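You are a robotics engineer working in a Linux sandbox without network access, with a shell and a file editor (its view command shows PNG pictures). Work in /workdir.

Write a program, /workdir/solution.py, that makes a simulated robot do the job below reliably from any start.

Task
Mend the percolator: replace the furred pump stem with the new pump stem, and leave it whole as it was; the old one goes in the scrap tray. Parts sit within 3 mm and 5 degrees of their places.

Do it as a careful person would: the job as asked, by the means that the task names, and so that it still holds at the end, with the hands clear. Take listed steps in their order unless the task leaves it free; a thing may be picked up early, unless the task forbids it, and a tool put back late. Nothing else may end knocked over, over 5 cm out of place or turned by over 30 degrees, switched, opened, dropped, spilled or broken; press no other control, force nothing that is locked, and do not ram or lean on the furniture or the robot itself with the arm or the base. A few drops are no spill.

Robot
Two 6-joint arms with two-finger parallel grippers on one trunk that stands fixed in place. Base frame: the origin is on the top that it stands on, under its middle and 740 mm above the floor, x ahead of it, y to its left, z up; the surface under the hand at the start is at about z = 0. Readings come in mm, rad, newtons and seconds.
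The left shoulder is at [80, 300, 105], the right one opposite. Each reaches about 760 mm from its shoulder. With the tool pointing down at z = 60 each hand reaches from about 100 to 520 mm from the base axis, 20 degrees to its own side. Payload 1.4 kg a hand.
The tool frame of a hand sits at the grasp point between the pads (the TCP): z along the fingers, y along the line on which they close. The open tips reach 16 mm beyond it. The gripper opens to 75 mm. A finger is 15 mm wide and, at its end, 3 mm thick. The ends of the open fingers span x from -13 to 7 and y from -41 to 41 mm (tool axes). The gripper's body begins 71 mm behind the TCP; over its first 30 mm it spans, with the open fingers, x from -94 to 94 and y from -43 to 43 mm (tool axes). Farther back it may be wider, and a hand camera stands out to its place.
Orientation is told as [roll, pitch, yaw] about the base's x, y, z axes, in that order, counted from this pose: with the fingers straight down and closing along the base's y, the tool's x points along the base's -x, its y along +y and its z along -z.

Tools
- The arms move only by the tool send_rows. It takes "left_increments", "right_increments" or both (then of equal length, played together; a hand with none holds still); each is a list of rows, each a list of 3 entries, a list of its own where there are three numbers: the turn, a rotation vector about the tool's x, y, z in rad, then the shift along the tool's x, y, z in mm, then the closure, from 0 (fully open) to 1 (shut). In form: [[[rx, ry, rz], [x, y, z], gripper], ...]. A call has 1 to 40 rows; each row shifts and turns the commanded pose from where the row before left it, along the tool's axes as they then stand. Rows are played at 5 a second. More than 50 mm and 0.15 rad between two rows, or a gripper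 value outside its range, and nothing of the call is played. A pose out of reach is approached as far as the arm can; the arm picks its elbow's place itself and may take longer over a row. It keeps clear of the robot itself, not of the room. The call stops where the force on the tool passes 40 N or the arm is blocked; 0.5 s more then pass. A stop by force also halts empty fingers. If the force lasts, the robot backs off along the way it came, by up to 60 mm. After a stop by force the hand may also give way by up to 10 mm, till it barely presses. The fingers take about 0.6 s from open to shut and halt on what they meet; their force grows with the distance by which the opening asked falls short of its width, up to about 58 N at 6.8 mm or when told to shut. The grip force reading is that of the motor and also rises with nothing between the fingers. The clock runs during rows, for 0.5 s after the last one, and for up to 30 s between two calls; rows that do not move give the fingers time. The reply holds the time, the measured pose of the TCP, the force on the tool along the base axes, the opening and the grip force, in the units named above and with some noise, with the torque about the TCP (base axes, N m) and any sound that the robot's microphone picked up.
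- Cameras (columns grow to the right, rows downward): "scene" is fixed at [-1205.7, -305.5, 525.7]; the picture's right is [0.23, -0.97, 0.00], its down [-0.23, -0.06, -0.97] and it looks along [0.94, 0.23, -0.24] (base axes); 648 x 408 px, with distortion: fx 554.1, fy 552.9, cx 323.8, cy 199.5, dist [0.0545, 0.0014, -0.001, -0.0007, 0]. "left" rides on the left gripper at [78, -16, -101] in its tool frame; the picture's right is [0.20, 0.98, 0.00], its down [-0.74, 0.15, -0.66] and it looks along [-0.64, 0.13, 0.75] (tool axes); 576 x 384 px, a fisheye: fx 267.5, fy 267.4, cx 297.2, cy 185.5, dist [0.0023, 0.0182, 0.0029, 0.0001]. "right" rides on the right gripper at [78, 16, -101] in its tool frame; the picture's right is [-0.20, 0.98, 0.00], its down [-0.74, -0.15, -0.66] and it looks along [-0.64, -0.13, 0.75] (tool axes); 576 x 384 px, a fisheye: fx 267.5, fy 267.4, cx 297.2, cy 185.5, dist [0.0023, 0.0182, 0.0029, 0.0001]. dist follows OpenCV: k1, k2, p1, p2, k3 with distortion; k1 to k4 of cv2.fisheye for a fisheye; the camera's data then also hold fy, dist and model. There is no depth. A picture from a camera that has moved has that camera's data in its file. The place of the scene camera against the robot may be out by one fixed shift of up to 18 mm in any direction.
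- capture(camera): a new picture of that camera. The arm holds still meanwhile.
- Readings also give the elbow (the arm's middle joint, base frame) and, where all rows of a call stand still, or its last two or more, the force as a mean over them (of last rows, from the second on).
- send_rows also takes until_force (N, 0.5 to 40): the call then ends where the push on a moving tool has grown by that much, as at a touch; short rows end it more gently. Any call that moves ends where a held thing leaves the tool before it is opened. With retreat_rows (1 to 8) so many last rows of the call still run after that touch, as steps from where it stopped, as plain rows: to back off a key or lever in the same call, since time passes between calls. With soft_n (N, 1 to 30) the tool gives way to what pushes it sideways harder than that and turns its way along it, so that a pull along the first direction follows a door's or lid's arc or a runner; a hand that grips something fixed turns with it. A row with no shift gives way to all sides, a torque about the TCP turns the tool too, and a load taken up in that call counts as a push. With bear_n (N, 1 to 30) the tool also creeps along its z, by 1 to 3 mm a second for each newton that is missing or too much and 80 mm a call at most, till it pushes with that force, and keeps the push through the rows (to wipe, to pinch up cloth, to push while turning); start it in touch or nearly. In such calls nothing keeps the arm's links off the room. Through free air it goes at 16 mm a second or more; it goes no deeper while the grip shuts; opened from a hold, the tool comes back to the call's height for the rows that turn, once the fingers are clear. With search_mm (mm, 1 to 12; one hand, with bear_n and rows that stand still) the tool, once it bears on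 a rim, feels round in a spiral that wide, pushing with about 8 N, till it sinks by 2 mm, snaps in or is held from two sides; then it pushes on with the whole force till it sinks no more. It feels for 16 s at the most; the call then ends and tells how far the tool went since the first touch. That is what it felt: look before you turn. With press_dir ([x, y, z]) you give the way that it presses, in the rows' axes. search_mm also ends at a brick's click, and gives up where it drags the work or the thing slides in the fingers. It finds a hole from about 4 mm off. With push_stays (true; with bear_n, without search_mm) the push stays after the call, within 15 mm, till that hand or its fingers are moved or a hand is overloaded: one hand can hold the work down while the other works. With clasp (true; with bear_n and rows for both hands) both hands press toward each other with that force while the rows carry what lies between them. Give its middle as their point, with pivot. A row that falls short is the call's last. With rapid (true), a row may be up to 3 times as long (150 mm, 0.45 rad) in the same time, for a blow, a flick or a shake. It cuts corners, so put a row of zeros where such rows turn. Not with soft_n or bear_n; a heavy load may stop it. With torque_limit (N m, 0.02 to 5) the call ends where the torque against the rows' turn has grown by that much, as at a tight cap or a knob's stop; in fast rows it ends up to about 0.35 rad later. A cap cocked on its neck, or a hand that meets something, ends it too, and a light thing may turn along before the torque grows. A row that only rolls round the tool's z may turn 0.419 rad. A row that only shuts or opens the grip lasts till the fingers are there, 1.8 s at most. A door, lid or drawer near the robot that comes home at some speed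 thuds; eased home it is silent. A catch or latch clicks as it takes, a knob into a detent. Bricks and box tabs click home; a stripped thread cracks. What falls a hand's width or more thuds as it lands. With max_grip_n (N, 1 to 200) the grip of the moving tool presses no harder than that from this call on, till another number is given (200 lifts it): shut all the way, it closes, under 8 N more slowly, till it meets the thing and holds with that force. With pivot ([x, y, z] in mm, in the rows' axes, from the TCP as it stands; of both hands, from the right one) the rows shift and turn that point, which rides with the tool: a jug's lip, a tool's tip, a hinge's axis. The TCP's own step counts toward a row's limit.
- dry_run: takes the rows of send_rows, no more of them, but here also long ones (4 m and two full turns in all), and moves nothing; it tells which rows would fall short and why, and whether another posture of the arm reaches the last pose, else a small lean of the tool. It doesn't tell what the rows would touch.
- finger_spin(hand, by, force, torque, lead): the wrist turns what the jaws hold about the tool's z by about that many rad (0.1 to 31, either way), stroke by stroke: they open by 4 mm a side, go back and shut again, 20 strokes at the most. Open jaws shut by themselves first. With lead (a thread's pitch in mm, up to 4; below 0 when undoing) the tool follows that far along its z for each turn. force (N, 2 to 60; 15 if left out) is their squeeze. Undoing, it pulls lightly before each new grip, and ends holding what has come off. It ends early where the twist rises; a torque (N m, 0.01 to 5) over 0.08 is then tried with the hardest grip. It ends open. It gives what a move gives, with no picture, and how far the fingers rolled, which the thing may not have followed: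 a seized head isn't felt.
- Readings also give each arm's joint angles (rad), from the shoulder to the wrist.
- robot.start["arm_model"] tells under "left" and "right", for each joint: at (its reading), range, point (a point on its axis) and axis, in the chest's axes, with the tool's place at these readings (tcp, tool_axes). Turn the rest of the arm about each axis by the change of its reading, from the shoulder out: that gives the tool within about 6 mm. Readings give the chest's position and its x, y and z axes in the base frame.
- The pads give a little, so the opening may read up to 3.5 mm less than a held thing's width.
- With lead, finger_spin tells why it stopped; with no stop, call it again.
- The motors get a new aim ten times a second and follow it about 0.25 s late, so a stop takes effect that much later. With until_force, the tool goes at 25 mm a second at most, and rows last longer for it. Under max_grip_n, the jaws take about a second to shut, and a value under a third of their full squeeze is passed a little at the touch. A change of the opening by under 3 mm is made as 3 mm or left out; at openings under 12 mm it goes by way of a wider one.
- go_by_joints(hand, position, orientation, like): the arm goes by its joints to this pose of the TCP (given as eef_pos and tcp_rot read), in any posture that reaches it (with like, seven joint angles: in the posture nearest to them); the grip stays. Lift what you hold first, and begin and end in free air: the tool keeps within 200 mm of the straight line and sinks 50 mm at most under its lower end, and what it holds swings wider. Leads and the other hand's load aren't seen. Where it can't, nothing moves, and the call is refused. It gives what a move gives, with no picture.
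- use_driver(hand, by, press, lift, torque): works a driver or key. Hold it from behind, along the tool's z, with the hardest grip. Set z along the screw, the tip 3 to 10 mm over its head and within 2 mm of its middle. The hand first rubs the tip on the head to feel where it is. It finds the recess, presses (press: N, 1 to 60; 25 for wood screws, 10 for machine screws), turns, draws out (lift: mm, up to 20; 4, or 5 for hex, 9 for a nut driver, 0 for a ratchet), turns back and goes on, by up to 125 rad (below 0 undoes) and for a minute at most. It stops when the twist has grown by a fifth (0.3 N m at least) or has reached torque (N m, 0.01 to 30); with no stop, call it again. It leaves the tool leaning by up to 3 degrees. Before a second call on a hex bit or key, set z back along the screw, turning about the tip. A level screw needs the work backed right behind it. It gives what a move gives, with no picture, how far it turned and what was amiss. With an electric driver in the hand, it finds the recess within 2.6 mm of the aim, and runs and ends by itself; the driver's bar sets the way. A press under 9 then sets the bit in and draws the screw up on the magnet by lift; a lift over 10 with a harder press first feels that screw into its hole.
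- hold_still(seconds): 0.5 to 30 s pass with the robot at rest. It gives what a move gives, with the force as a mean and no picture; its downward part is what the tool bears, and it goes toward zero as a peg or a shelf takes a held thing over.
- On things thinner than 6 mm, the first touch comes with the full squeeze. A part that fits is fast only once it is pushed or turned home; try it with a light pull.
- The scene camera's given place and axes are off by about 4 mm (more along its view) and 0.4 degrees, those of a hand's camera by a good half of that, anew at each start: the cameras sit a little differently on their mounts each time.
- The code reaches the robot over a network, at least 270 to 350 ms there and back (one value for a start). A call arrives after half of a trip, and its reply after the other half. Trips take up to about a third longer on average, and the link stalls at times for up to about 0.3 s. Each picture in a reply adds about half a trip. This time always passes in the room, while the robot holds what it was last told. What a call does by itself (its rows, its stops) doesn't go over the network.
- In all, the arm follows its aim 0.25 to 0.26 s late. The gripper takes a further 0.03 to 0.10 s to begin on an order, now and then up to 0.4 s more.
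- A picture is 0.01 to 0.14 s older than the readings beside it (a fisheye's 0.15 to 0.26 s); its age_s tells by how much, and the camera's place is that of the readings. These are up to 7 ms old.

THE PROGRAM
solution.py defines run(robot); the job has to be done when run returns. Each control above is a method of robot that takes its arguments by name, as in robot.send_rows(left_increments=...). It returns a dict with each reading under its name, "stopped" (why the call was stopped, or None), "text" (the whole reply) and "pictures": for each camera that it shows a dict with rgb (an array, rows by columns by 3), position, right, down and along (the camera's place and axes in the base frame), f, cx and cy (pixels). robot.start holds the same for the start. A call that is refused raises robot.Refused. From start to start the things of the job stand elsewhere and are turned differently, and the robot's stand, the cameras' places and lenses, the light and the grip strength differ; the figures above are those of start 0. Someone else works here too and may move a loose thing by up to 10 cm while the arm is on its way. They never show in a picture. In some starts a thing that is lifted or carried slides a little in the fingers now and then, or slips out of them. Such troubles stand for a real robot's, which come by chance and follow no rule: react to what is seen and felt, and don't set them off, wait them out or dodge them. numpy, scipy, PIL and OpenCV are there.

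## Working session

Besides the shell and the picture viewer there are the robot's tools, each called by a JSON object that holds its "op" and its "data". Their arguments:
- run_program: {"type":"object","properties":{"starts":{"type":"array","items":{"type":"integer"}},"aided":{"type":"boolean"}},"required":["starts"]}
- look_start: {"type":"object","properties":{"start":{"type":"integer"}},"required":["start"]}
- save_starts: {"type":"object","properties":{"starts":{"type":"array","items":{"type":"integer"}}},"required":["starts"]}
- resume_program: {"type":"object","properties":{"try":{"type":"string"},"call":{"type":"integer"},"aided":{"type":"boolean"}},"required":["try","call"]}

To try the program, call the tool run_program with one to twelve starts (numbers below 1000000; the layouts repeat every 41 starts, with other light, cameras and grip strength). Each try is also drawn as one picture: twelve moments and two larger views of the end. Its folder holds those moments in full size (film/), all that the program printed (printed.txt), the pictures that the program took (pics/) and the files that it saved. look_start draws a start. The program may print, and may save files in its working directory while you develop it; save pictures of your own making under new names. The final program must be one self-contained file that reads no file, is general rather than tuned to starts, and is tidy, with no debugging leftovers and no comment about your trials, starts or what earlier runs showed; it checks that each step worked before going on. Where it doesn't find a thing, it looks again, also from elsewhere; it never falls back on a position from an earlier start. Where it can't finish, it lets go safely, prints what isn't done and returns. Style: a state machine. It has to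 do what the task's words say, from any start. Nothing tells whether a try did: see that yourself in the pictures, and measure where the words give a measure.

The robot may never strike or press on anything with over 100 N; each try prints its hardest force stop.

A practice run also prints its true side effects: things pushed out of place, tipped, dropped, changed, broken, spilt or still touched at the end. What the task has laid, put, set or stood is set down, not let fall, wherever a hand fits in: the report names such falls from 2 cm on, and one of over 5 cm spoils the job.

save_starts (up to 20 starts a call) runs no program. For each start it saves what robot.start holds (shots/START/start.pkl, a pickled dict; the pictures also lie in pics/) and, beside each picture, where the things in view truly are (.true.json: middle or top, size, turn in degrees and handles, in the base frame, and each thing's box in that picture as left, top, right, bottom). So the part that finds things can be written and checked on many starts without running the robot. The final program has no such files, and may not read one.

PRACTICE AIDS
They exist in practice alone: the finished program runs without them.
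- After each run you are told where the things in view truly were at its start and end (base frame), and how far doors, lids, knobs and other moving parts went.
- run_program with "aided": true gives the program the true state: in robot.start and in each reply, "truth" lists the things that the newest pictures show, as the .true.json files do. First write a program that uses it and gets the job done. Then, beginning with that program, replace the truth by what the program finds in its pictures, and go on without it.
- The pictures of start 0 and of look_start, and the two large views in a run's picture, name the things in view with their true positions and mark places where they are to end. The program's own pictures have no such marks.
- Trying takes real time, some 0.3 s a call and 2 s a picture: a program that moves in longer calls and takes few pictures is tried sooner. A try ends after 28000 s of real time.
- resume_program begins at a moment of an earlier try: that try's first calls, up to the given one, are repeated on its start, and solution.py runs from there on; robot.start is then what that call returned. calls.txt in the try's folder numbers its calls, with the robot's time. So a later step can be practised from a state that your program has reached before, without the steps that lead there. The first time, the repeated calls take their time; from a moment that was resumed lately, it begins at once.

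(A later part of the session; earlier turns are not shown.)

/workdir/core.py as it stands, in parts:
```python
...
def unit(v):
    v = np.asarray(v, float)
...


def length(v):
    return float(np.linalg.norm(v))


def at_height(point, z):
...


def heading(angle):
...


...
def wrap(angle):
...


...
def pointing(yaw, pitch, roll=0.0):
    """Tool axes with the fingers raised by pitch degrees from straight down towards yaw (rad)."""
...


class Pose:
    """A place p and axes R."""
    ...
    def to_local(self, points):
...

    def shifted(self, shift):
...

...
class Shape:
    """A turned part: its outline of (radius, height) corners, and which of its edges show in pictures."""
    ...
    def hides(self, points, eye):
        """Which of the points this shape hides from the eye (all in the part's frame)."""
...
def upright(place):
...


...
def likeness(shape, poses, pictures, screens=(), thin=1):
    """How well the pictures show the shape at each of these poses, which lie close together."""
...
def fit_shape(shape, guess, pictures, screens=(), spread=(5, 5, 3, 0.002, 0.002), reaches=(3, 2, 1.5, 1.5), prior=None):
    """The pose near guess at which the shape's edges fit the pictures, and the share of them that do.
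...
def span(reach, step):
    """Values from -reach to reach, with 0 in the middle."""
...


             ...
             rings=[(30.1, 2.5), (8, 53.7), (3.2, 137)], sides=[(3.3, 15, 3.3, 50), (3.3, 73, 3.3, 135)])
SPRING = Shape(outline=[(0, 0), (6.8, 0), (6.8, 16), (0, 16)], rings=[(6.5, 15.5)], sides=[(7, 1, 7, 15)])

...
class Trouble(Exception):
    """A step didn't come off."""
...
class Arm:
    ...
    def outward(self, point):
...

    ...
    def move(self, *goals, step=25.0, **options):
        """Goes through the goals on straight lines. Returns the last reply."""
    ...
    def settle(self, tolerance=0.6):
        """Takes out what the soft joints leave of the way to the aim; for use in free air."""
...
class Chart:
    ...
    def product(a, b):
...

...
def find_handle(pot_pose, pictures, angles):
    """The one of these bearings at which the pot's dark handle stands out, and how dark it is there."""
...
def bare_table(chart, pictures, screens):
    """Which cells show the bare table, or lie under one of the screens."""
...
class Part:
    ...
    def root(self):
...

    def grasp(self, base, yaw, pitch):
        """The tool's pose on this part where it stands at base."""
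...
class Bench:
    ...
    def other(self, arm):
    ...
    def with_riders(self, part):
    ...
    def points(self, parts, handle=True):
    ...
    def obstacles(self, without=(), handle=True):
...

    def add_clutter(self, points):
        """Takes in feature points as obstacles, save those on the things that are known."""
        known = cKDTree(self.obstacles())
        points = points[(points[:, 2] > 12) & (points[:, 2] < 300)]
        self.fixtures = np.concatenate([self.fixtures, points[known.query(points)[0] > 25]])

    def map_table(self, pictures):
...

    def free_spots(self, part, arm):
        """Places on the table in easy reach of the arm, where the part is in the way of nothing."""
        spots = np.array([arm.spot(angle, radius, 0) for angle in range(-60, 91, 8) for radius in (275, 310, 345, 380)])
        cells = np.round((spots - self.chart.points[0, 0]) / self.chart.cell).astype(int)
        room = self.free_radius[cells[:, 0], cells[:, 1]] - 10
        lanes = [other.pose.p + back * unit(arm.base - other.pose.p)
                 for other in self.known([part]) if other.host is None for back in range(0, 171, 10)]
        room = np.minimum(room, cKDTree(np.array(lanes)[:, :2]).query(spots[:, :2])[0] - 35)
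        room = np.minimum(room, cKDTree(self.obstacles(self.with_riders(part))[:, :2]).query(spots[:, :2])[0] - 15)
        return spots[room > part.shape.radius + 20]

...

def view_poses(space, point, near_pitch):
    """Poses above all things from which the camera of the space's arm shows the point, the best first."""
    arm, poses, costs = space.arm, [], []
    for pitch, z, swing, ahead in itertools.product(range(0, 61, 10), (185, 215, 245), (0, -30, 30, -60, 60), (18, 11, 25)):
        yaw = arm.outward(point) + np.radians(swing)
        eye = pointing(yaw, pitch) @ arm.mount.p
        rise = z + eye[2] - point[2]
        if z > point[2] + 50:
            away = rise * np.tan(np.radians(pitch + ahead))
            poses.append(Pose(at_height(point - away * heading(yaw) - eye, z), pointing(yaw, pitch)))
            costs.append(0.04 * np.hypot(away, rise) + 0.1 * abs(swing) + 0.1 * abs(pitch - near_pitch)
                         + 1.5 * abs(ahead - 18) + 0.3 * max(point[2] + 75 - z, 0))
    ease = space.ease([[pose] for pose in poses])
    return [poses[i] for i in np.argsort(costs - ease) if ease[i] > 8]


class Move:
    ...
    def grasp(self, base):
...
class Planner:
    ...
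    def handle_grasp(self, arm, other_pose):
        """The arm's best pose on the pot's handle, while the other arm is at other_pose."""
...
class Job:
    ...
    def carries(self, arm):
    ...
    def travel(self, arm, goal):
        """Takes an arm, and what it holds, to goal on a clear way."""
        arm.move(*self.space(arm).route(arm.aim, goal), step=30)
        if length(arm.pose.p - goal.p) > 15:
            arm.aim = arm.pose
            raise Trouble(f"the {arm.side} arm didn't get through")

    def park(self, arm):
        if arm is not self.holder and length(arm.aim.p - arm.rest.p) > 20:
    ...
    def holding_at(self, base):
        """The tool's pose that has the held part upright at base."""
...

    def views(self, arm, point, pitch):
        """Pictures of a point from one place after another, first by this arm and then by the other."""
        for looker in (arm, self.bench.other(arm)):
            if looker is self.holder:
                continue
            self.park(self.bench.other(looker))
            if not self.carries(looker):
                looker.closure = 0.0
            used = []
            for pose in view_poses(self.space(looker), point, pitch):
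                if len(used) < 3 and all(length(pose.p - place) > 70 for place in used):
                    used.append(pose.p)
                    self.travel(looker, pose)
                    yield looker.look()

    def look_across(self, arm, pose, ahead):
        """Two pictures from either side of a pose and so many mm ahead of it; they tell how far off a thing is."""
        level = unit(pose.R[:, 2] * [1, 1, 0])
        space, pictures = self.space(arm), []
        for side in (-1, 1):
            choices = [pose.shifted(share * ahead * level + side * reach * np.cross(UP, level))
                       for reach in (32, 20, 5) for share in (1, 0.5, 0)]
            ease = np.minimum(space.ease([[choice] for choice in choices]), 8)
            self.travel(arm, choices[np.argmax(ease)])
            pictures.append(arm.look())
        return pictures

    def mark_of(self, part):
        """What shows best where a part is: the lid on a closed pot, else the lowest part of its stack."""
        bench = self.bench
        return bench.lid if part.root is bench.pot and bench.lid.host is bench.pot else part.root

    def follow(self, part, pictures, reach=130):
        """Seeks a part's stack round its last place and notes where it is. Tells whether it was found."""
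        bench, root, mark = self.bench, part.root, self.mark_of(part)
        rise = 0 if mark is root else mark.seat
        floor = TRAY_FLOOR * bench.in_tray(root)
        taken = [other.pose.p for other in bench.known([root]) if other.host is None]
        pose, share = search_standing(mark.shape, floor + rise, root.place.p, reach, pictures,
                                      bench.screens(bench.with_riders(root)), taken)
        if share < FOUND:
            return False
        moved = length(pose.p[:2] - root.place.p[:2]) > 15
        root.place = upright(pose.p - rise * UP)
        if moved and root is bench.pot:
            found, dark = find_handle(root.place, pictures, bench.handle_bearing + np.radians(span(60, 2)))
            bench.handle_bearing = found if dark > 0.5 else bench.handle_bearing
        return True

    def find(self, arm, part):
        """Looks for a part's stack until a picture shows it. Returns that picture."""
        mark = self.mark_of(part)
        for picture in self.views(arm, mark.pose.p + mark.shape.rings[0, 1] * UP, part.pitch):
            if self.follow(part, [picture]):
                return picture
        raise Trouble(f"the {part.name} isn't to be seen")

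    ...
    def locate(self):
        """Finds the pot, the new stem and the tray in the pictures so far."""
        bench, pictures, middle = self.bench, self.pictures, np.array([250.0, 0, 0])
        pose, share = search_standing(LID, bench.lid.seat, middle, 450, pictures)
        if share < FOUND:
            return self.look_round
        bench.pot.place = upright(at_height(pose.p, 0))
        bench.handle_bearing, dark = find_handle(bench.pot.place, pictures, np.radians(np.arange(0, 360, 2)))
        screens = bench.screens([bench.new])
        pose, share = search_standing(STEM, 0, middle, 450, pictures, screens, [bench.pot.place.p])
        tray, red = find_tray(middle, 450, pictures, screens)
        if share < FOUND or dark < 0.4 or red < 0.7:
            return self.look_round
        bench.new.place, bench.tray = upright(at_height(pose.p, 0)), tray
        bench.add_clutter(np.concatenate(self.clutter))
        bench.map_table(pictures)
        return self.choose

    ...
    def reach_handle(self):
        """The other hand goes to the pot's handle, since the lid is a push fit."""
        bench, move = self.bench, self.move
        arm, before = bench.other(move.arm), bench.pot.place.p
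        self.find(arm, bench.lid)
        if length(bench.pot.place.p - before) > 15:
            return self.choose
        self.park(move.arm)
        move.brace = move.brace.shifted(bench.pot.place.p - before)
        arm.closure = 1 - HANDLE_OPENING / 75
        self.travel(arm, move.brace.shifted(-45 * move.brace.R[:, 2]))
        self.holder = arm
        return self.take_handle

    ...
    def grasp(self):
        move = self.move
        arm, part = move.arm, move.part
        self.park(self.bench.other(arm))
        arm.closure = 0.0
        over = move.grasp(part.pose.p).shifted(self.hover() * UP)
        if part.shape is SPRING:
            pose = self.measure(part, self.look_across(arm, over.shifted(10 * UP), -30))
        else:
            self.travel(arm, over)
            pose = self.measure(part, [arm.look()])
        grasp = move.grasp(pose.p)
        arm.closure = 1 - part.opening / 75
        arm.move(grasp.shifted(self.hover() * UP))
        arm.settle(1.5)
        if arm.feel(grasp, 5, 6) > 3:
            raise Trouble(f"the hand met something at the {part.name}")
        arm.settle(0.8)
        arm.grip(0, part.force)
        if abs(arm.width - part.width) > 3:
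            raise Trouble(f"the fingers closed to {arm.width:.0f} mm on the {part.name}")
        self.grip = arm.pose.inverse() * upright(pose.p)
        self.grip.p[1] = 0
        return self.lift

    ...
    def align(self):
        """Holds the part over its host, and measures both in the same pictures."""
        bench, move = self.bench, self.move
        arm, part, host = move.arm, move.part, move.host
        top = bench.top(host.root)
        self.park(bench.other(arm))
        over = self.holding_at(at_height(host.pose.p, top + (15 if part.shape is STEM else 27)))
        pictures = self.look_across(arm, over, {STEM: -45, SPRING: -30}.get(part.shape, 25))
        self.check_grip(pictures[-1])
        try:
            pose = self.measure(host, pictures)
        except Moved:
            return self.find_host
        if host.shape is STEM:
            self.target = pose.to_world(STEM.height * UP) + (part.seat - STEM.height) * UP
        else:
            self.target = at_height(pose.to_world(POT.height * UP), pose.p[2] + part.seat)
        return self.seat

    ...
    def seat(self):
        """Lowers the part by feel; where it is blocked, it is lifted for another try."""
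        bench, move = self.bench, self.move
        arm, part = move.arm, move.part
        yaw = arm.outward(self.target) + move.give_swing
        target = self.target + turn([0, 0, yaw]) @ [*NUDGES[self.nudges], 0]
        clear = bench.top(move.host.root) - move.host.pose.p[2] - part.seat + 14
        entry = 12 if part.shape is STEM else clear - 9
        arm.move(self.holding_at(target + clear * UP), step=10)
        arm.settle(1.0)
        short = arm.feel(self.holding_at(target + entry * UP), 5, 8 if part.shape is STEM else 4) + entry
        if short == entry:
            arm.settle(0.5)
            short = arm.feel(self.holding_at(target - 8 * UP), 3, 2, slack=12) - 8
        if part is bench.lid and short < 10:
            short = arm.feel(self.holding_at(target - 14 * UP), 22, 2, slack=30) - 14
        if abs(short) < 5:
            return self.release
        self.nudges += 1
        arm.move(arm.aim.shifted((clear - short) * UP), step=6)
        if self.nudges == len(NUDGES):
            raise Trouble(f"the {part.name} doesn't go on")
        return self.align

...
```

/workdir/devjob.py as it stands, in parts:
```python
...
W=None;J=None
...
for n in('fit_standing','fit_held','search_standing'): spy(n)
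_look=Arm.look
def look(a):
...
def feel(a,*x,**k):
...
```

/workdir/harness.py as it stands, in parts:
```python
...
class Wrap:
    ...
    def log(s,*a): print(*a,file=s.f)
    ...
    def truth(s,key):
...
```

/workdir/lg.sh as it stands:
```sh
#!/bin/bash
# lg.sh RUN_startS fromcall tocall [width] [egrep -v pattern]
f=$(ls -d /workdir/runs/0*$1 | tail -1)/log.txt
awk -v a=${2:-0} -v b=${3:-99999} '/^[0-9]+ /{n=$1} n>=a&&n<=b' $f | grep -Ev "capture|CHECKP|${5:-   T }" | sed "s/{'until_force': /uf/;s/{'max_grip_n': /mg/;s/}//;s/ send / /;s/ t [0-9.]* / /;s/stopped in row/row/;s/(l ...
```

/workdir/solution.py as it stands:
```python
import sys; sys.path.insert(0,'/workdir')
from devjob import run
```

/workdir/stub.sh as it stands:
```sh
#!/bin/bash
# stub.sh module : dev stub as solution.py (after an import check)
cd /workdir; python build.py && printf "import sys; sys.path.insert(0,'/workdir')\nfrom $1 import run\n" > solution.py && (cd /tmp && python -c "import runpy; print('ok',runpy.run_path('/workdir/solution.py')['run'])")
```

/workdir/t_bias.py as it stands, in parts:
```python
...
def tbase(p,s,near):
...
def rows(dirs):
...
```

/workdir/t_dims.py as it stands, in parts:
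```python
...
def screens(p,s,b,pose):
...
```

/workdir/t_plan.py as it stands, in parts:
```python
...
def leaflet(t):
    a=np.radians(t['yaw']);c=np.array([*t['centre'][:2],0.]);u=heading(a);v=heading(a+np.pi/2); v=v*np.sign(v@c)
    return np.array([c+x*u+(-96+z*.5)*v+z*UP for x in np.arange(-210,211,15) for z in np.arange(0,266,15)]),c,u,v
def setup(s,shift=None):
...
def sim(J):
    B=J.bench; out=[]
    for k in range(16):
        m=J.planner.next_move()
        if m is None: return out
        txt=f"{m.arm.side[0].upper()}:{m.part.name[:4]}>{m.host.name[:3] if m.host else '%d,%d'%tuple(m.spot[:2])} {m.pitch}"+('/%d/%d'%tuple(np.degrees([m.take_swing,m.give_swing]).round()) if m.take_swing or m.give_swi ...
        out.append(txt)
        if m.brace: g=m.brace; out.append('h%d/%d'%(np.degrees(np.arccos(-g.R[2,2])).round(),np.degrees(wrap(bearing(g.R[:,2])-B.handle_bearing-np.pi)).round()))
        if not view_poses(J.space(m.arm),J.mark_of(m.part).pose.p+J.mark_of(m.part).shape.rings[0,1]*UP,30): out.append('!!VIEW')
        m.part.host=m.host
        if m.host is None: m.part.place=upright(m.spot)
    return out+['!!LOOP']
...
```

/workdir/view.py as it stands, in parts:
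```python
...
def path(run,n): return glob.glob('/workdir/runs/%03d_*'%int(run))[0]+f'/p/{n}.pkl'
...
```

```bash
cd /workdir && cat > t_touch.py <<'E'
import sys,re
for d in sys.argv[1:]:
    out=[];part=None;state=None;last=None
    for l in open(d+'/log.txt'):
        m=re.match(r'== (\w+) call (\d+) ?(\w+)? ?(\w+)?',l)
        if m:
            if m[1]=='release' and last is not None: out.append('%s%s%+.1f'%(part[:4],'_' if state=='set_down' else '^',last-(14 if state=='set_down' or part=='lid' else 8)))
            state=m[1]
            if m[4]: part=m[4]
            if m[1] in('seat','set_down'): last=None
        m=re.match(r'   feel short ([\d.]+)',l)
        if m:
            if part=='lid' and state=='seat' and last is not None: out.append('lid~%+.1f'%(last-8))
            last=float(m[1])
    print(d[-9:],' '.join(out))
E
python t_touch.py runs/023_start*; ./lg.sh 23_start6 238 254 150 "   T "; ./lg.sh 23_start6 44 64 150 "   T "
```

```text
23_start0 lid_-1.6 spre_-5.0 bask_-2.0 furr_+2.4 spri^-0.2 new^+3.4 bask^-1.1 spre^+0.9 lid~+2.8 lid^+0.3 furr_-0.2
23_start6 lid_-1.9 spre_-4.0 bask_-2.2 furr_-1.1 spri^-1.6 new^+2.2 bask^+0.0 spre^+1.3 lid~+2.3 lid^-0.1 furr_-4.7
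23_start8 lid_-2.3 spre_-4.1 bask_-4.7 furr_-3.2 spri^+1.3 new^+4.2 bask^+0.2 spre^-0.1 lid~+1.7 lid^-0.9 furr_-2.6
238 l 6 uf25 [250.4,497.5,82.4] F [-0.6,-0.8,0.0] w 28.5 32.6
   fit_held LID [257.8 490.8  31.9] lean [0.9 0.2] q 0.82 err [ 0.8  1.8 -1.1] tilt 0
== align call 239
240 l 30  [319.1,103.5,213.2] F [-0.8,-0.2,-1.6] w 28.5 32.8
242 l 3  [355.3,161.4,213.4] F [-0.8,0.3,-1.3] w 28.5 32.6
   fit_held LID [356.3 166.5 162.6] lean [0.3 0.1] q 0.83 err [-1.7  2.5 -2.4] tilt 1
   fit_stan POT [314.5 151.6  -3.8] lean [1.7 0.4] q 0.64 err [-5.   2.8 -3.8] tilt 0
== seat call 243
244 l 5  [315.4,147.4,200.6] F [1.1,-1.2,0.2] w 28.5 32.4
245 l 1  [315.2,146.8,201.2] F [-0.6,0.2,-1.2] w 28.5 33.2
246 l 1  [316.0,145.6,202.6] F [0.4,0.6,-0.7] w 28.5 32.2
247 l 3 uf5 [316.1,146.2,193.5] F [0.2,-0.3,1.3] w 28.5 32.4
248 l 1  [315.4,145.7,192.9] F [0.9,0.4,0.7] w 28.5 32.5
249 l 18 uf3 [316.2,146.2,168.2] F [-0.1,0.8,1.0] w 28.5 32.5 row 15 TOUCH
   feel short 10.3
250 l 9 uf22 [315.5,145.0,166.1] F [-4.9,2.2,9.1] w 28.5 32.4 heard: snap row 9 TOUCH
   feel short 13.9
== release call 250
251 l 2  [316.8,144.6,162.1] F [0.0,1.2,-0.7] w 52.5 0.1
252 l 4  [316.8,143.2,196.3] F [-0.7,0.8,-0.7] w 52.5 0.1
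== check call 252
253 l 2  [310.6,164.5,220.2] F [-0.7,-1.4,-0.9] w 74.7 0.1
   search_s LID [317.7 152.5 116.1] lean [0. 0.] q 0.83 err [-2.3  3.5 -2.9] tilt 0
   fit_stan LID [317.5 152.6 116.3] lean [0.8 0.1] q 0.83 err [-2.5  3.6 -2.7] tilt 0
== choose call 254
== approach call 254 right furred stem -> [ 398. -200.    4.] pitch 30 swings [0. 0.]
44 r 19  [167.2,-494.9,222.3] F [-1.4,1.3,-1.0] w 75.0 0.1
== locate call 44
   search_s LID [315.7 153.1 116.2] lean [0. 0.] q 0.81 err [-2.3  3.1 -2.8] tilt 0
   search_s STEM [ 215.9 -126.3   -2.7] lean [0. 0.] q 0.82 err [-0.1 -1.3 -2.7] tilt 0
== choose call 44
== reach_handle call 44 left lid -> [257.9 491.1   0. ] pitch 25 swings [0. 0.]
45 r 40  [418.1,-122.7,223.4] F [1.3,0.0,0.3] w 75.0 0.1
46 r 15  [301.9,103.6,227.5] F [-1.1,-0.9,-1.6] w 75.0 0.0
   search_s LID [319.6 150.2 114.7] lean [0. 0.] q 0.85 err [ 1.6  0.2 -4.3] tilt 0
48 r 10  [388.5,38.0,110.7] F [0.7,-0.6,0.4] w 44.1 0.1
== take_handle call 48
49 l 23  [312.4,165.1,223.2] F [-0.6,1.5,0.0] w 75.0 0.0
   search_s LID [315.8 152.8 116. ] lean [0. 0.] q 0.87 err [-2.2  2.8 -3. ] tilt 0
51 r 6 uf6 [375.2,70.0,83.1] F [0.8,-0.7,-0.3] w 44.1 0.1
52 r 1  [376.0,71.5,80.5] F [-1.4,-1.4,-0.1] w 44.1 0.0
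53 r 1  [377.6,71.9,82.1] F [-2.6,-0.4,-1.0] w 44.1 0.1
54 r 4 mg30 [375.7,71.0,82.2] F [0.7,-1.2,1.2] w 15.3 26.7
== grasp call 54
55 l 2  [313.5,146.5,202.6] F [0.8,-0.5,0.3] w 75.0 0.1
   fit_stan LID [316.6 151.7 116.5] lean [ 0.2 -0. ] q 0.90 err [-2.4  2.7 -2.5] tilt 0
57 l 1  [314.4,145.2,203.3] F [-0.1,-0.3,0.3] w 53.1 0.0
58 l 6 uf5 [313.9,145.7,167.9] F [-0.1,-0.5,0.6] w 53.1 0.1
59 l 1  [314.7,145.3,167.3] F [-0.3,0.7,-0.2] w 53.1 0.1
60 l 4 mg40 [314.7,145.0,166.9] F [0.0,-1.1,0.1] w 28.5 37.2
== lift call 60
61 l 6 uf25 [314.9,145.6,202.2] F [-1.4,-0.2,-1.0] w 28.5 37.1 heard: pop
   fit_held LID [316.9 152.2 152.4] lean [ 0.3 -0.1] q 0.84 err [-1.1  3.2 -2.6] tilt 0
63 r 2  [376.1,71.0,81.5] F [-0.1,-0.1,-0.4] w 44.4 0.1
64 r 4  [387.9,38.5,107.1] F [-1.6,-0.6,-0.4] w 44.4 0.0
```

```bash
cd /workdir && cat > t_dims2.py <<'E'
"""refits logged single views with changed dims; prints dz by distance and share"""
from t_bias import *
D={}
for d,c,name,s,pose,q,p,b in rows(sys.argv[1:]):
    sc=[]
    for s2 in('POT','LID','SPREADER','BASKET'):
        b2=tbase(p,s2,b)
        if s2!=s and b2 is not None and not(s=='STEM' and length((b2-b)[:2])<20): sc.append((getattr(core,s2),upright(b2+pose.p-b)))
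    if s=='STEM' and length((tbase(p,'POT',b)-b)[:2])<20: continue
    D.setdefault(s,[]).append((name,pose,p,b,sc))
def ev(s,sh,tag):
    R=[]
    for name,pose,p,b,sc in D[s]:
        l=.05 if name=='fit_held' else .003
        f,q=fit_shape(sh,pose,[p],sc,(6,6,6,l,l),(3,2,1.5,1.5))
        R.append((length(b+sh.rings[0,1]*UP-p.camera.p),(f.p-b)[2],q,likeness(sh,[f],[p],sc)[0]))
    R=np.array(R);R=R[np.argsort(R[:,0])]
    print(s,tag,' | '.join('%.0f: %.1f q%.2f'%tuple(x.mean(0)[:3]) for x in np.array_split(R,3)),'sd %.2f like %.3f'%(R[:,1].std(),R[:,3].mean()))
def scaled(sh,k,dz=0): return Shape(sh.outline*[k,1],sh.rings*[k,1]+[0,dz],sh.sides*[k,1,k,1])
if __name__=='__main__':
  for s,ks in (('POT',(1,.985,.975)),('LID',(1,.993)),('SPREADER',(1,.985,.975)),('BASKET',(1,.985,.975))):
    for k in ks: ev(s,scaled(getattr(core,s),k),k)
  for r,f,t in((3.3,30.1,137),(3.5,30.1,137),(3.7,30.1,137),(3.5,29.6,137),(3.5,30.1,136)):
    ev('STEM',Shape(STEM.outline,[(f,2.5),(8,53.7),(3.2,t)],[(r,15,r,50),(r,73,r,135)]),(r,f,t))
  for ro,zo,ri,zi in((52.6,124.3,49.6,125),(52.9,124.3,49.3,125),(52.3,124.3,49.9,125),(52.6,123.5,49.6,124.2),(52.6,123.3,49.6,125),(52.6,124.5,49.6,124)):
    ev('POT',Shape(POT.outline*[.985,1],[(ro,zo),(ri,zi)]),(ro,zo,ri,zi))
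E
python t_dims2.py runs/023_start* runs/021_start* 2>&1 | cut -c1-200
```

```text
POT 1 160: -4.6 q0.71 | 213: -5.7 q0.76 | 243: -7.1 q0.72 sd 2.27 like 0.680
POT 0.985 160: -3.0 q0.72 | 213: -3.6 q0.76 | 243: -5.0 q0.72 sd 2.19 like 0.680
POT 0.975 160: -2.6 q0.69 | 213: -3.0 q0.74 | 243: -4.0 q0.72 sd 2.29 like 0.672
LID 1 152: -1.3 q0.84 | 190: -1.7 q0.86 | 276: -3.3 q0.87 sd 1.35 like 0.562
LID 0.993 152: -0.7 q0.84 | 190: -0.8 q0.86 | 276: -2.0 q0.87 sd 1.27 like 0.559
SPREADER 1 142: -3.7 q0.83 | 165: -3.2 q0.78 | 319: -7.3 q0.87 sd 2.19 like 0.593
SPREADER 0.985 142: -2.7 q0.84 | 165: -1.8 q0.79 | 319: -3.7 q0.87 sd 1.29 like 0.593
SPREADER 0.975 142: -2.2 q0.78 | 165: -0.9 q0.78 | 319: -1.3 q0.87 sd 1.11 like 0.586
BASKET 1 132: -3.1 q0.82 | 152: -2.5 q0.74 | 283: -3.9 q0.66 sd 1.38 like 0.565
BASKET 0.985 132: -2.3 q0.82 | 152: -1.3 q0.74 | 283: -1.2 q0.67 sd 1.29 like 0.562
BASKET 0.975 132: -1.9 q0.77 | 152: -0.5 q0.71 | 283: 0.6 q0.67 sd 1.53 like 0.557
STEM (3.3, 30.1, 137) 213: -0.8 q0.82 | 267: 0.6 q0.80 | 324: -2.0 q0.83 sd 3.11 like 0.551
STEM (3.5, 30.1, 137) 213: -1.4 q0.81 | 267: -1.0 q0.79 | 324: -2.1 q0.82 sd 2.43 like 0.549
STEM (3.7, 30.1, 137) 213: -1.8 q0.78 | 267: -2.7 q0.77 | 324: -2.1 q0.79 sd 2.17 like 0.542
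STEM (3.5, 29.6, 137) 213: 0.1 q0.81 | 267: -0.9 q0.78 | 324: -1.1 q0.79 sd 2.60 like 0.548
STEM (3.5, 30.1, 136) 213: -1.3 q0.82 | 267: -0.9 q0.81 | 324: -1.5 q0.83 sd 2.37 like 0.549
POT (52.6, 124.3, 49.6, 125) 160: -2.9 q0.72 | 213: -3.5 q0.76 | 243: -5.0 q0.73 sd 2.24 like 0.681
POT (52.9, 124.3, 49.3, 125) 160: -2.7 q0.73 | 213: -2.9 q0.75 | 243: -4.3 q0.71 sd 1.98 like 0.672
POT (52.3, 124.3, 49.9, 125) 160: -3.4 q0.71 | 213: -4.3 q0.74 | 243: -5.7 q0.69 sd 2.25 like 0.682
POT (52.6, 123.5, 49.6, 124.2) 160: -2.1 q0.76 | 214: -2.7 q0.88 | 244: -3.9 q0.78 sd 1.88 like 0.679
POT (52.6, 123.3, 49.6, 125) 161: -2.9 q0.78 | 214: -3.6 q0.83 | 244: -4.7 q0.78 sd 1.91 like 0.686
POT (52.6, 124.5, 49.6, 124) 160: -2.8 q0.72 | 213: -2.7 q0.78 | 243: -4.8 q0.65 sd 2.40 like 0.653
```

```bash
cd /workdir && cat > /tmp/a.py <<'E'
import sys; sys.path.insert(0,'/workdir')
from t_dims2 import *
for ro,zo,ri,zi in((52.4,123,49.3,124.2),(52.4,122.6,49.2,124),(52.2,122.6,49.2,124),(52.4,122.2,49.2,124),(52.3,122.4,49.0,123.6),(52.5,122.6,49.0,123.8)):
    ev('POT',Shape([(0, 0), (57, 0), (ro-.1, zi), (ri, zi), (53, 4), (0, 4)],[(ro,zo),(ri,zi)]),(ro,zo,ri,zi))
for r,z,h,hz in((43.3,2,10.25,14.75),(43.3,1,10.25,14.75),(43.3,1,10.25,14),(43.4,.5,10.1,13.7),(43.3,1,10,14)):
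    ev('SPREADER',Shape([(0, 0), (r, 0), (r, z), (h+.1, 6), (h+.1, hz+.2), (0, hz+.2)],[(r,z),(h,hz),(3.9,hz)],[(h,8,h,13.5)]),(r,z,h,hz))
for r,ri,z in((43,40,39.2),(43,40,38.4),(43.2,39.8,38.4),(43.2,40.2,38.4)):
    ev('BASKET',Shape([(0, 0), (r, 0), (r, z-.2), (r-1, z+.8), (ri+.25, z+.8), (ri+.25, 2.7), (6.8, 2.7), (6.8, z+.3), (0, z+.6)],[(r,z),(ri,z+.6),(6.9,z+.3),(3.8,z+.6),(r,1),(ri,2.7)],[(6.8,8,6.8,37),(r,4,r,36)]),(r,ri,z))
E
python /tmp/a.py runs/023_start* runs/021_start* 2>&1 | cut -c1-200
```

```text
POT (52.4, 123, 49.3, 124.2) 161: -1.4 q0.75 | 214: -1.9 q0.82 | 244: -3.1 q0.78 sd 1.86 like 0.684
POT (52.4, 122.6, 49.2, 124) 161: -1.5 q0.78 | 214: -1.5 q0.82 | 244: -2.6 q0.77 sd 1.79 like 0.677
POT (52.2, 122.6, 49.2, 124) 161: -1.5 q0.74 | 214: -1.4 q0.83 | 244: -2.5 q0.77 sd 1.79 like 0.677
POT (52.4, 122.2, 49.2, 124) 161: -1.5 q0.81 | 214: -1.5 q0.81 | 245: -2.6 q0.77 sd 1.80 like 0.678
POT (52.3, 122.4, 49.0, 123.6) 161: -1.1 q0.76 | 214: -0.5 q0.81 | 245: -1.6 q0.77 sd 1.91 like 0.669
POT (52.5, 122.6, 49.0, 123.8) 161: -0.9 q0.84 | 214: -0.7 q0.82 | 244: -1.9 q0.76 sd 1.79 like 0.677
SPREADER (43.3, 2, 10.25, 14.75) 142: -2.7 q0.84 | 165: -1.7 q0.78 | 319: -3.6 q0.87 sd 1.29 like 0.595
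SPREADER (43.3, 1, 10.25, 14.75) 143: -2.3 q0.68 | 166: -0.9 q0.68 | 319: -2.8 q0.87 sd 1.50 like 0.561
SPREADER (43.3, 1, 10.25, 14) 143: -1.8 q0.82 | 166: -0.8 q0.77 | 319: -2.7 q0.87 sd 1.30 like 0.595
SPREADER (43.4, 0.5, 10.1, 13.7) 143: -1.5 q0.79 | 166: -0.5 q0.75 | 320: -2.7 q0.88 sd 1.47 like 0.591
SPREADER (43.3, 1, 10, 14) 143: -1.8 q0.82 | 166: -0.8 q0.77 | 319: -2.6 q0.88 sd 1.27 like 0.594
BASKET (43, 40, 39.2) 132: -2.5 q0.82 | 152: -1.6 q0.73 | 283: -1.8 q0.67 sd 1.26 like 0.564
BASKET (43, 40, 38.4) 132: -1.7 q0.81 | 153: -0.8 q0.74 | 284: -0.9 q0.66 sd 1.29 like 0.566
BASKET (43.2, 39.8, 38.4) 132: -1.7 q0.82 | 153: -0.9 q0.74 | 284: -1.2 q0.66 sd 1.28 like 0.561
BASKET (43.2, 40.2, 38.4) 132: -1.9 q0.80 | 153: -1.2 q0.73 | 284: -1.7 q0.65 sd 1.29 like 0.565
```

```bash
cd /workdir && cat > ed.py <<'E'
def sub(f,a,b,n=1):
    f=f if '/' in f else __import__('glob').glob(f'/workdir/src/{f}*.py')[0]
    s=open(f).read(); assert s.count(a)>=1,(f,a); open(f,'w').write(s.replace(a,b,n))
def between(f,a,b,new):
    f=f if '/' in f else __import__('glob').glob(f'/workdir/src/{f}*.py')[0]
    s=open(f).read(); i=s.index(a); j=s.index(b,i) if b else len(s); open(f,'w').write(s[:i]+new+s[j:])
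E
python - <<'E'
from ed import *
between('26','POT =','SPRING =','''POT = Shape(outline=[(0, 0), (57, 0), (52.3, 124), (49.2, 124), (53, 4), (0, 4)], rings=[(52.4, 122.4), (49.2, 124)])
LID = Shape(outline=[(0, 0), (49, 0), (49, 6), (53.7, 6), (53.7, 7), (35, 15), (14, 20), (14.5, 40), (11, 46), (0, 47)],
            rings=[(53.7, 7), (11.1, 45.3)], sides=[(14.3, 22, 14.5, 38)])
SPREADER = Shape(outline=[(0, 0), (43.2, 0), (43.2, 1), (10.2, 6), (10.2, 14.2), (0, 14.2)],
                 rings=[(43.2, 1), (10.1, 14), (3.9, 14)], sides=[(10.1, 8, 10.1, 13.5)])
BASKET = Shape(outline=[(0, 0), (43.1, 0), (43.1, 38.2), (42.1, 39.2), (40.3, 39.2), (40.3, 2.7), (6.8, 2.7),
                        (6.8, 38.7), (0, 39)],
               rings=[(43.1, 38.4), (40.1, 39), (6.9, 38.7), (3.8, 39), (43.1, 1), (40.1, 2.7)],
               sides=[(6.8, 8, 6.8, 37), (43.1, 4, 43.1, 36)])
STEM = Shape(outline=[(0, 0), (30, 0), (30, 2.5), (18, 9), (3.5, 13), (3.5, 53), (8, 53), (8, 55), (3.5, 55),
                      (3.5, 136.3), (0, 136.3)],
             rings=[(30.1, 2.5), (8, 53.7), (3.2, 136.3)], sides=[(3.5, 15, 3.5, 50), (3.5, 73, 3.5, 134)])
''')
between('50','    def add_clutter','    def free_spots','''    def map_table(self, pictures, cloud):
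        """Notes where the table is bare. Where it isn't, all is taken to be as tall as the feature points near by."""
        bare = bare_table(self.chart, pictures, self.screens())
        bare |= ~ndimage.binary_opening(~bare, np.ones((3, 3)))
        self.free_radius = ndimage.distance_transform_edt(bare) * self.chart.cell
        known = self.obstacles()
        cloud = cloud[(cloud[:, 2] > 12) & (cloud[:, 2] < 300) & (cKDTree(known).query(cloud)[0] > 25)]
        cells = self.chart.points[::2, ::2][~bare[::2, ::2]]
        clouds = [self.fixtures, cloud]
        for cell in cells[cKDTree(known[:, :2]).query(cells[:, :2])[0] > 35]:
            apart = np.linalg.norm(cloud[:, :2] - cell[:2], axis=1)
            if np.sum(apart < 130) >= 4:
                top = np.percentile(cloud[apart < 220, 2], 95) + 45
                clouds.append(cell + np.arange(top, 0, -22)[:, None] * UP)
        self.fixtures = np.concatenate(clouds)

''')
between('50','def view_poses',None,'''def view_poses(space, point, near_pitch, screens):
    """Poses above all things from which the camera of the space's arm shows the point, the best first."""
    arm, poses, costs = space.arm, [], []
    for pitch, z, swing, ahead in itertools.product(range(0, 61, 10), (185, 215, 245), (0, -30, 30, -60, 60), (18, 11, 25)):
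        yaw = arm.outward(point) + np.radians(swing)
        eye = pointing(yaw, pitch) @ arm.mount.p
        rise = z + eye[2] - point[2]
        if z > point[2] + 50:
            away = rise * np.tan(np.radians(pitch + ahead))
            poses.append(Pose(at_height(point - away * heading(yaw) - eye, z), pointing(yaw, pitch)))
            costs.append(0.04 * np.hypot(away, rise) + 0.1 * abs(swing) + 0.1 * abs(pitch - near_pitch)
                         + 1.5 * abs(ahead - 18) + 0.3 * max(point[2] + 75 - z, 0))
    ease = space.ease([[pose] for pose in poses])
    around = point + 25 * np.array([heading(angle) for angle in np.arange(6) * np.pi / 3])
    for i in np.argsort(costs - ease):
        eye = (poses[i] * arm.mount).p
        if ease[i] > 8 and all(shape.hides(at.to_local(around), at.to_local(eye)).sum() < 2 for shape, at in screens):
            yield poses[i]
''')
sub('60','''        bench.add_clutter(np.concatenate(self.clutter))
        bench.map_table(pictures)
''','''        bench.map_table(pictures, np.concatenate(self.clutter))
''')
sub('60','''    def views(self, arm, point, pitch):
        """Pictures of a point from one place after another, first by this arm and then by the other."""
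''','''    def views(self, arm, point, pitch, sought=()):
        """Pictures of the parts sought at a point from one place after another, by this arm and then by the other."""
''')
sub('60','''            used = []
            for pose in view_poses(self.space(looker), point, pitch):
                if len(used) < 3 and all(length(pose.p - place) > 70 for place in used):
                    used.append(pose.p)
                    self.travel(looker, pose)
                    yield looker.look()
''','''            held = self.bench.with_riders(self.move.part) if self.carries(looker) else []
            used = []
            for pose in view_poses(self.space(looker), point, pitch, self.bench.screens([*sought, *held])):
                if len(used) < 3 and all(length(pose.p - place) > 70 for place in used):
                    used.append(pose.p)
                    self.travel(looker, pose)
                    yield self.look(looker)
''')
sub('60','''    def views(self''','''    def look(self, arm):
        picture = arm.look()
        if self.grip is not None:
            self.move.part.place = self.move.arm.pose * self.grip
        return picture

    def views(self''')
sub('60',"mark.shape.rings[0, 1] * UP, part.pitch):","mark.shape.rings[0, 1] * UP, part.pitch, self.bench.with_riders(part.root)):")
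between('60','    def look_across','    def mark_of','''    def look_across(self, arm, pose, sideways):
        """Two pictures from either side of a pose and a little behind it; they tell how far off a thing is."""
        level = unit(pose.R[:, 2] * [1, 1, 0])
        space, pictures = self.space(arm), []
        for side in np.array([-1, 1]) * (1 if np.cross(level, pose.p - arm.aim.p)[2] > 0 else -1):
            choices = [pose.shifted(side * share * sideways * np.cross(UP, level) - back * level)
                       for share in (1, 0.7, 0.4, 0) for back in (35, 15, -5)]
            ease = np.minimum(space.ease([[choice] for choice in choices]), 8)
            self.travel(arm, choices[np.argmax(ease)])
            pictures.append(self.look(arm))
        return pictures

''')
sub('60',"self.look_across(arm, over.shifted(10 * UP), -30)","self.look_across(arm, over.shifted(10 * UP), 50)")
sub('60',"self.look_across(arm, over, {STEM: -45, SPRING: -30}.get(part.shape, 25))","self.look_across(arm, over, part.shape.radius + 43)")
# measure: per-picture screens for the held part
sub('60','''        if share < FOUND:
            return False
        moved = length(pose.p[:2] - root.place.p[:2]) > 15
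''','''        moved = length(pose.p[:2] - root.place.p[:2]) > 15
        if share < FOUND + 0.1 * moved:
            return False
''')
sub('60','''        self.find(arm, bench.lid)
        if length(bench.pot.place.p - before) > 15:
            return self.choose
        self.park(move.arm)
        move.brace = move.brace.shifted(bench.pot.place.p - before)
''','''        picture = self.find(arm, bench.lid)
        if length(bench.pot.place.p - before) > 15:
            return self.choose
        self.follow_handle([picture], 16)
        move.brace = self.planner.handle_grasp(arm, move.grasp(bench.lid.pose.p))
        self.park(move.arm)
''')
sub('60','''            found, dark = find_handle(root.place, pictures, bench.handle_bearing + np.radians(span(60, 2)))
            bench.handle_bearing = found if dark > 0.5 else bench.handle_bearing
        return True
''','''            self.follow_handle(pictures, 60)
        return True

    def follow_handle(self, pictures, degrees):
        bench = self.bench
        found, dark = find_handle(bench.pot.place, pictures, bench.handle_bearing + np.radians(span(degrees, 1)))
        if dark > 0.5:
            bench.handle_bearing = found
''')
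sub('60','''        if part is bench.lid and short < 10:
            short = arm.feel(self.holding_at(target - 14 * UP), 22, 2, slack=30) - 14
''','''        for force in (22, 34) if part is bench.lid and short < 10 else ():
            if "snap" not in arm.heard:
                short = arm.feel(self.holding_at(target - 14 * UP), force, 2, slack=30) - 14
''')
sub('60','''        arm.settle(1.0)
        short = ''','''        arm.settle(1.0)
        arm.heard = ""
        short = ''')
sub('60','''            raise Trouble(f"the {arm.side} arm didn't get through")
''','''            raise Trouble(f"the {arm.side} arm didn't get through")
        arm.lag = arm.lag + 0.5 * (arm.aim.p - arm.pose.p)
''')
sub('/workdir/t_plan.py',"if not view_poses(J.space(m.arm),J.mark_of(m.part).pose.p+J.mark_of(m.part).shape.rings[0,1]*UP,30): out","if not next(view_poses(J.space(m.arm),J.mark_of(m.part).pose.p+J.mark_of(m.part).shape.rings[0,1]*UP,30,B.screens(B.with_riders(m.part.root))),None): out")
sub('/workdir/t_plan.py',"c+x*u+(-96+z*.5)*v+z*UP for x in np.arange(-210,211,15) for z in np.arange(0,266,15)","c+x*u+y*v+z*UP for x in np.arange(-210,211,15) for y in (-98,-50,0,50) for z in np.arange(0,290,22)")
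sub('/workdir/devjob.py',"_look=Arm.look","""_fh=core.find_handle
def fh(*a):
    r=_fh(*a)
    try: W.log(f"   handle {np.degrees(r[0]):.1f} dark {r[1]:.2f} err {np.degrees(wrap(r[0]-np.radians(W.truth('percolator pot')['yaw']))):.1f}")
    except IndexError: pass
    return r
core.find_handle=fh
_look=Arm.look""")
E
./stub.sh devjob; (timeout 560 python t_plan.py 2>&1 | sed 's/L:spre>[^|]*| L:bask>[^|]*| //; s/L:spri>new 35 | L:new >pot 35 | L:bask>new 30 | L:spre>new 30 | L:lid>pot 25/std/; s/L:lid>[0-9,]* //' | cut -c1-220)
```

```text
ok <function run at 0x7f811a025260>
0 25 | h60/15 | L:furr>369,321 35 | std | L:furr>212,-141 30 6s
1 25 | h50/0 | L:furr>257,108 35 | std | R:furr>400,-200 30 6s
2 25 | h50/0 | L:furr>417,170 35 | R:new >151,-68 20 | std | L:furr>367,-269 60 7s
3 25 | h40/-15 | L:furr>202,-52 35 | R:spri>new 35 | L:new >pot 35 | L:bask>new 30 | L:spre>new 30 | L:lid>pot 25 | R:furr>311,-226 30 7s
4 25 | h50/-45 | L:furr>431,221 35 | L:spri>new 35/0/15 | L:new >pot 35 | L:bask>new 30 | L:spre>new 30 | L:lid>pot 25 | L:furr>400,-200 50 6s
5 25 | h60/0 | L:furr>369,321 35 | std | L:furr>212,-141 30 6s
6 25 | h50/-45 | L:furr>294,0 35 | L:spri>new 35/15/0 | L:new >pot 35 | L:bask>new 30 | L:spre>new 30 | L:lid>pot 25 | R:furr>400,-200 30 6s
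7 25 | h50/15 | L:furr>369,278 35 | std | L:furr>350,-150 40 6s
8 25 | h40/0 | L:furr>339,97 35 | L:new >384,181 40/30/0 | std | R:furr>400,-300 30/15/0 7s
9 25 | h60/15 | L:furr>99,-78 35 | L:spri>new 35/-15/0 | L:new >pot 35 | L:bask>new 30 | L:spre>new 30 | L:lid>pot 25 | R:furr>400,-200 30 6s
10 25 | h50/0 | L:furr>232,1 35 | L:new >151,-68 50 | std | R:furr>392,-136 30 7s
11 25 | h50/-15 | L:furr>151,-68 35 | std | R:furr>400,-200 30 6s
12 25 | h50/15 | L:furr>369,321 35 | std | L:furr>400,-200 50 6s
13 25 | h50/0 | R:spre>257,-490 30 | R:bask>351,-405 30 | R:furr>431,-220 45 | R:new >272,-28 30/-30/0 | !!VIEW | R:spri>new 35 | R:new >pot 45 | R:bask>new 30 | R:spre>new 30 | L:lid>pot 25 | R:furr>300,-200 30 7s
14 25 | h60/-30 | L:furr>369,278 35 | std | L:furr>400,-200 50 6s
15 25 | h60/15 | L:furr>369,278 35 | std | L:furr>350,-150 40 6s
16 25 | h60/0 | L:furr>202,-52 35 | R:new >99,-78 30 | L:spri>new 35/0/-15 | L:new >pot 35 | L:bask>new 30 | L:spre>new 30 | L:lid>pot 25 | R:furr>350,-150 30 7s
17 25 | h50/0 | L:furr>404,275 35 | std | L:furr>400,-100 35 6s
18 25 | h50/0 | L:furr>99,-78 35 | L:spri>new 35/-15/0 | L:new >pot 35 | L:bask>new 30 | L:spre>new 30 | L:lid>pot 25 | R:furr>400,-300 30 6s
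20 25 | h60/0 | L:furr>99,-77 35 | std | R:furr>350,-150 30 6s
21 25 | h50/-45 | L:furr>339,97 35 | L:new >351,193 30 | std | R:furr>400,-300 30/15/0 7s
22 25 | h60/75 | L:furr>431,220 35 | L:new >395,121 35 | std | L:furr>334,-202 45 7s
23 25 | h50/0 | L:furr>369,278 35 | std | L:furr>297,-110 30 6s
24 25 | h60/0 | L:furr>404,276 35 | L:new >151,-68 30 | std | L:furr>400,-200 50 6s
25 25 | h60/0 | L:furr>439,273 35 | std | L:furr>400,-200 50 6s
26 25 | h60/0 | L:furr>126,33 35 | L:new >431,220 25 | std | L:furr>177,-106 30 7s
27 25 | h50/-45 | L:furr>293,0 35 | std | R:furr>400,-200 30 6s
28 25 | h50/0 | L:furr>417,170 35 | std | R:furr>400,-300 55/30/0 6s
29 25 | h50/0 | L:furr>431,220 35 | std | R:furr>400,-300 60 6s
30 25 | h50/0 | L:furr>143,-34 35 | L:new >329,357 55 | std | R:furr>400,-300 30 7s
31 25 | h60/0 | L:furr>176,12 35 | L:new >369,278 20 | std | L:furr>212,-141 30 6s
33 25 | h50/0 | L:furr>334,319 35 | std | L:furr>350,-150 40 6s
34 25 | h60/0 | L:furr>250,-29 35 | R:spri>new 35 | L:new >pot 35 | L:bask>new 30 | L:spre>new 30 | L:lid>pot 25 | R:furr>400,-100 30 6s
35 25 | h50/0 | L:furr>202,-52 35 | L:new >397,228 35 | std | R:furr>400,-200 30 7s
36 25 | h50/-60 | L:furr>151,-68 35 | std | R:furr>400,-200 30 6s
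39 25 | h50/-30 | L:furr>152,-68 35 | L:new >417,170 30 | std | R:furr>359,-165 30 7s
```

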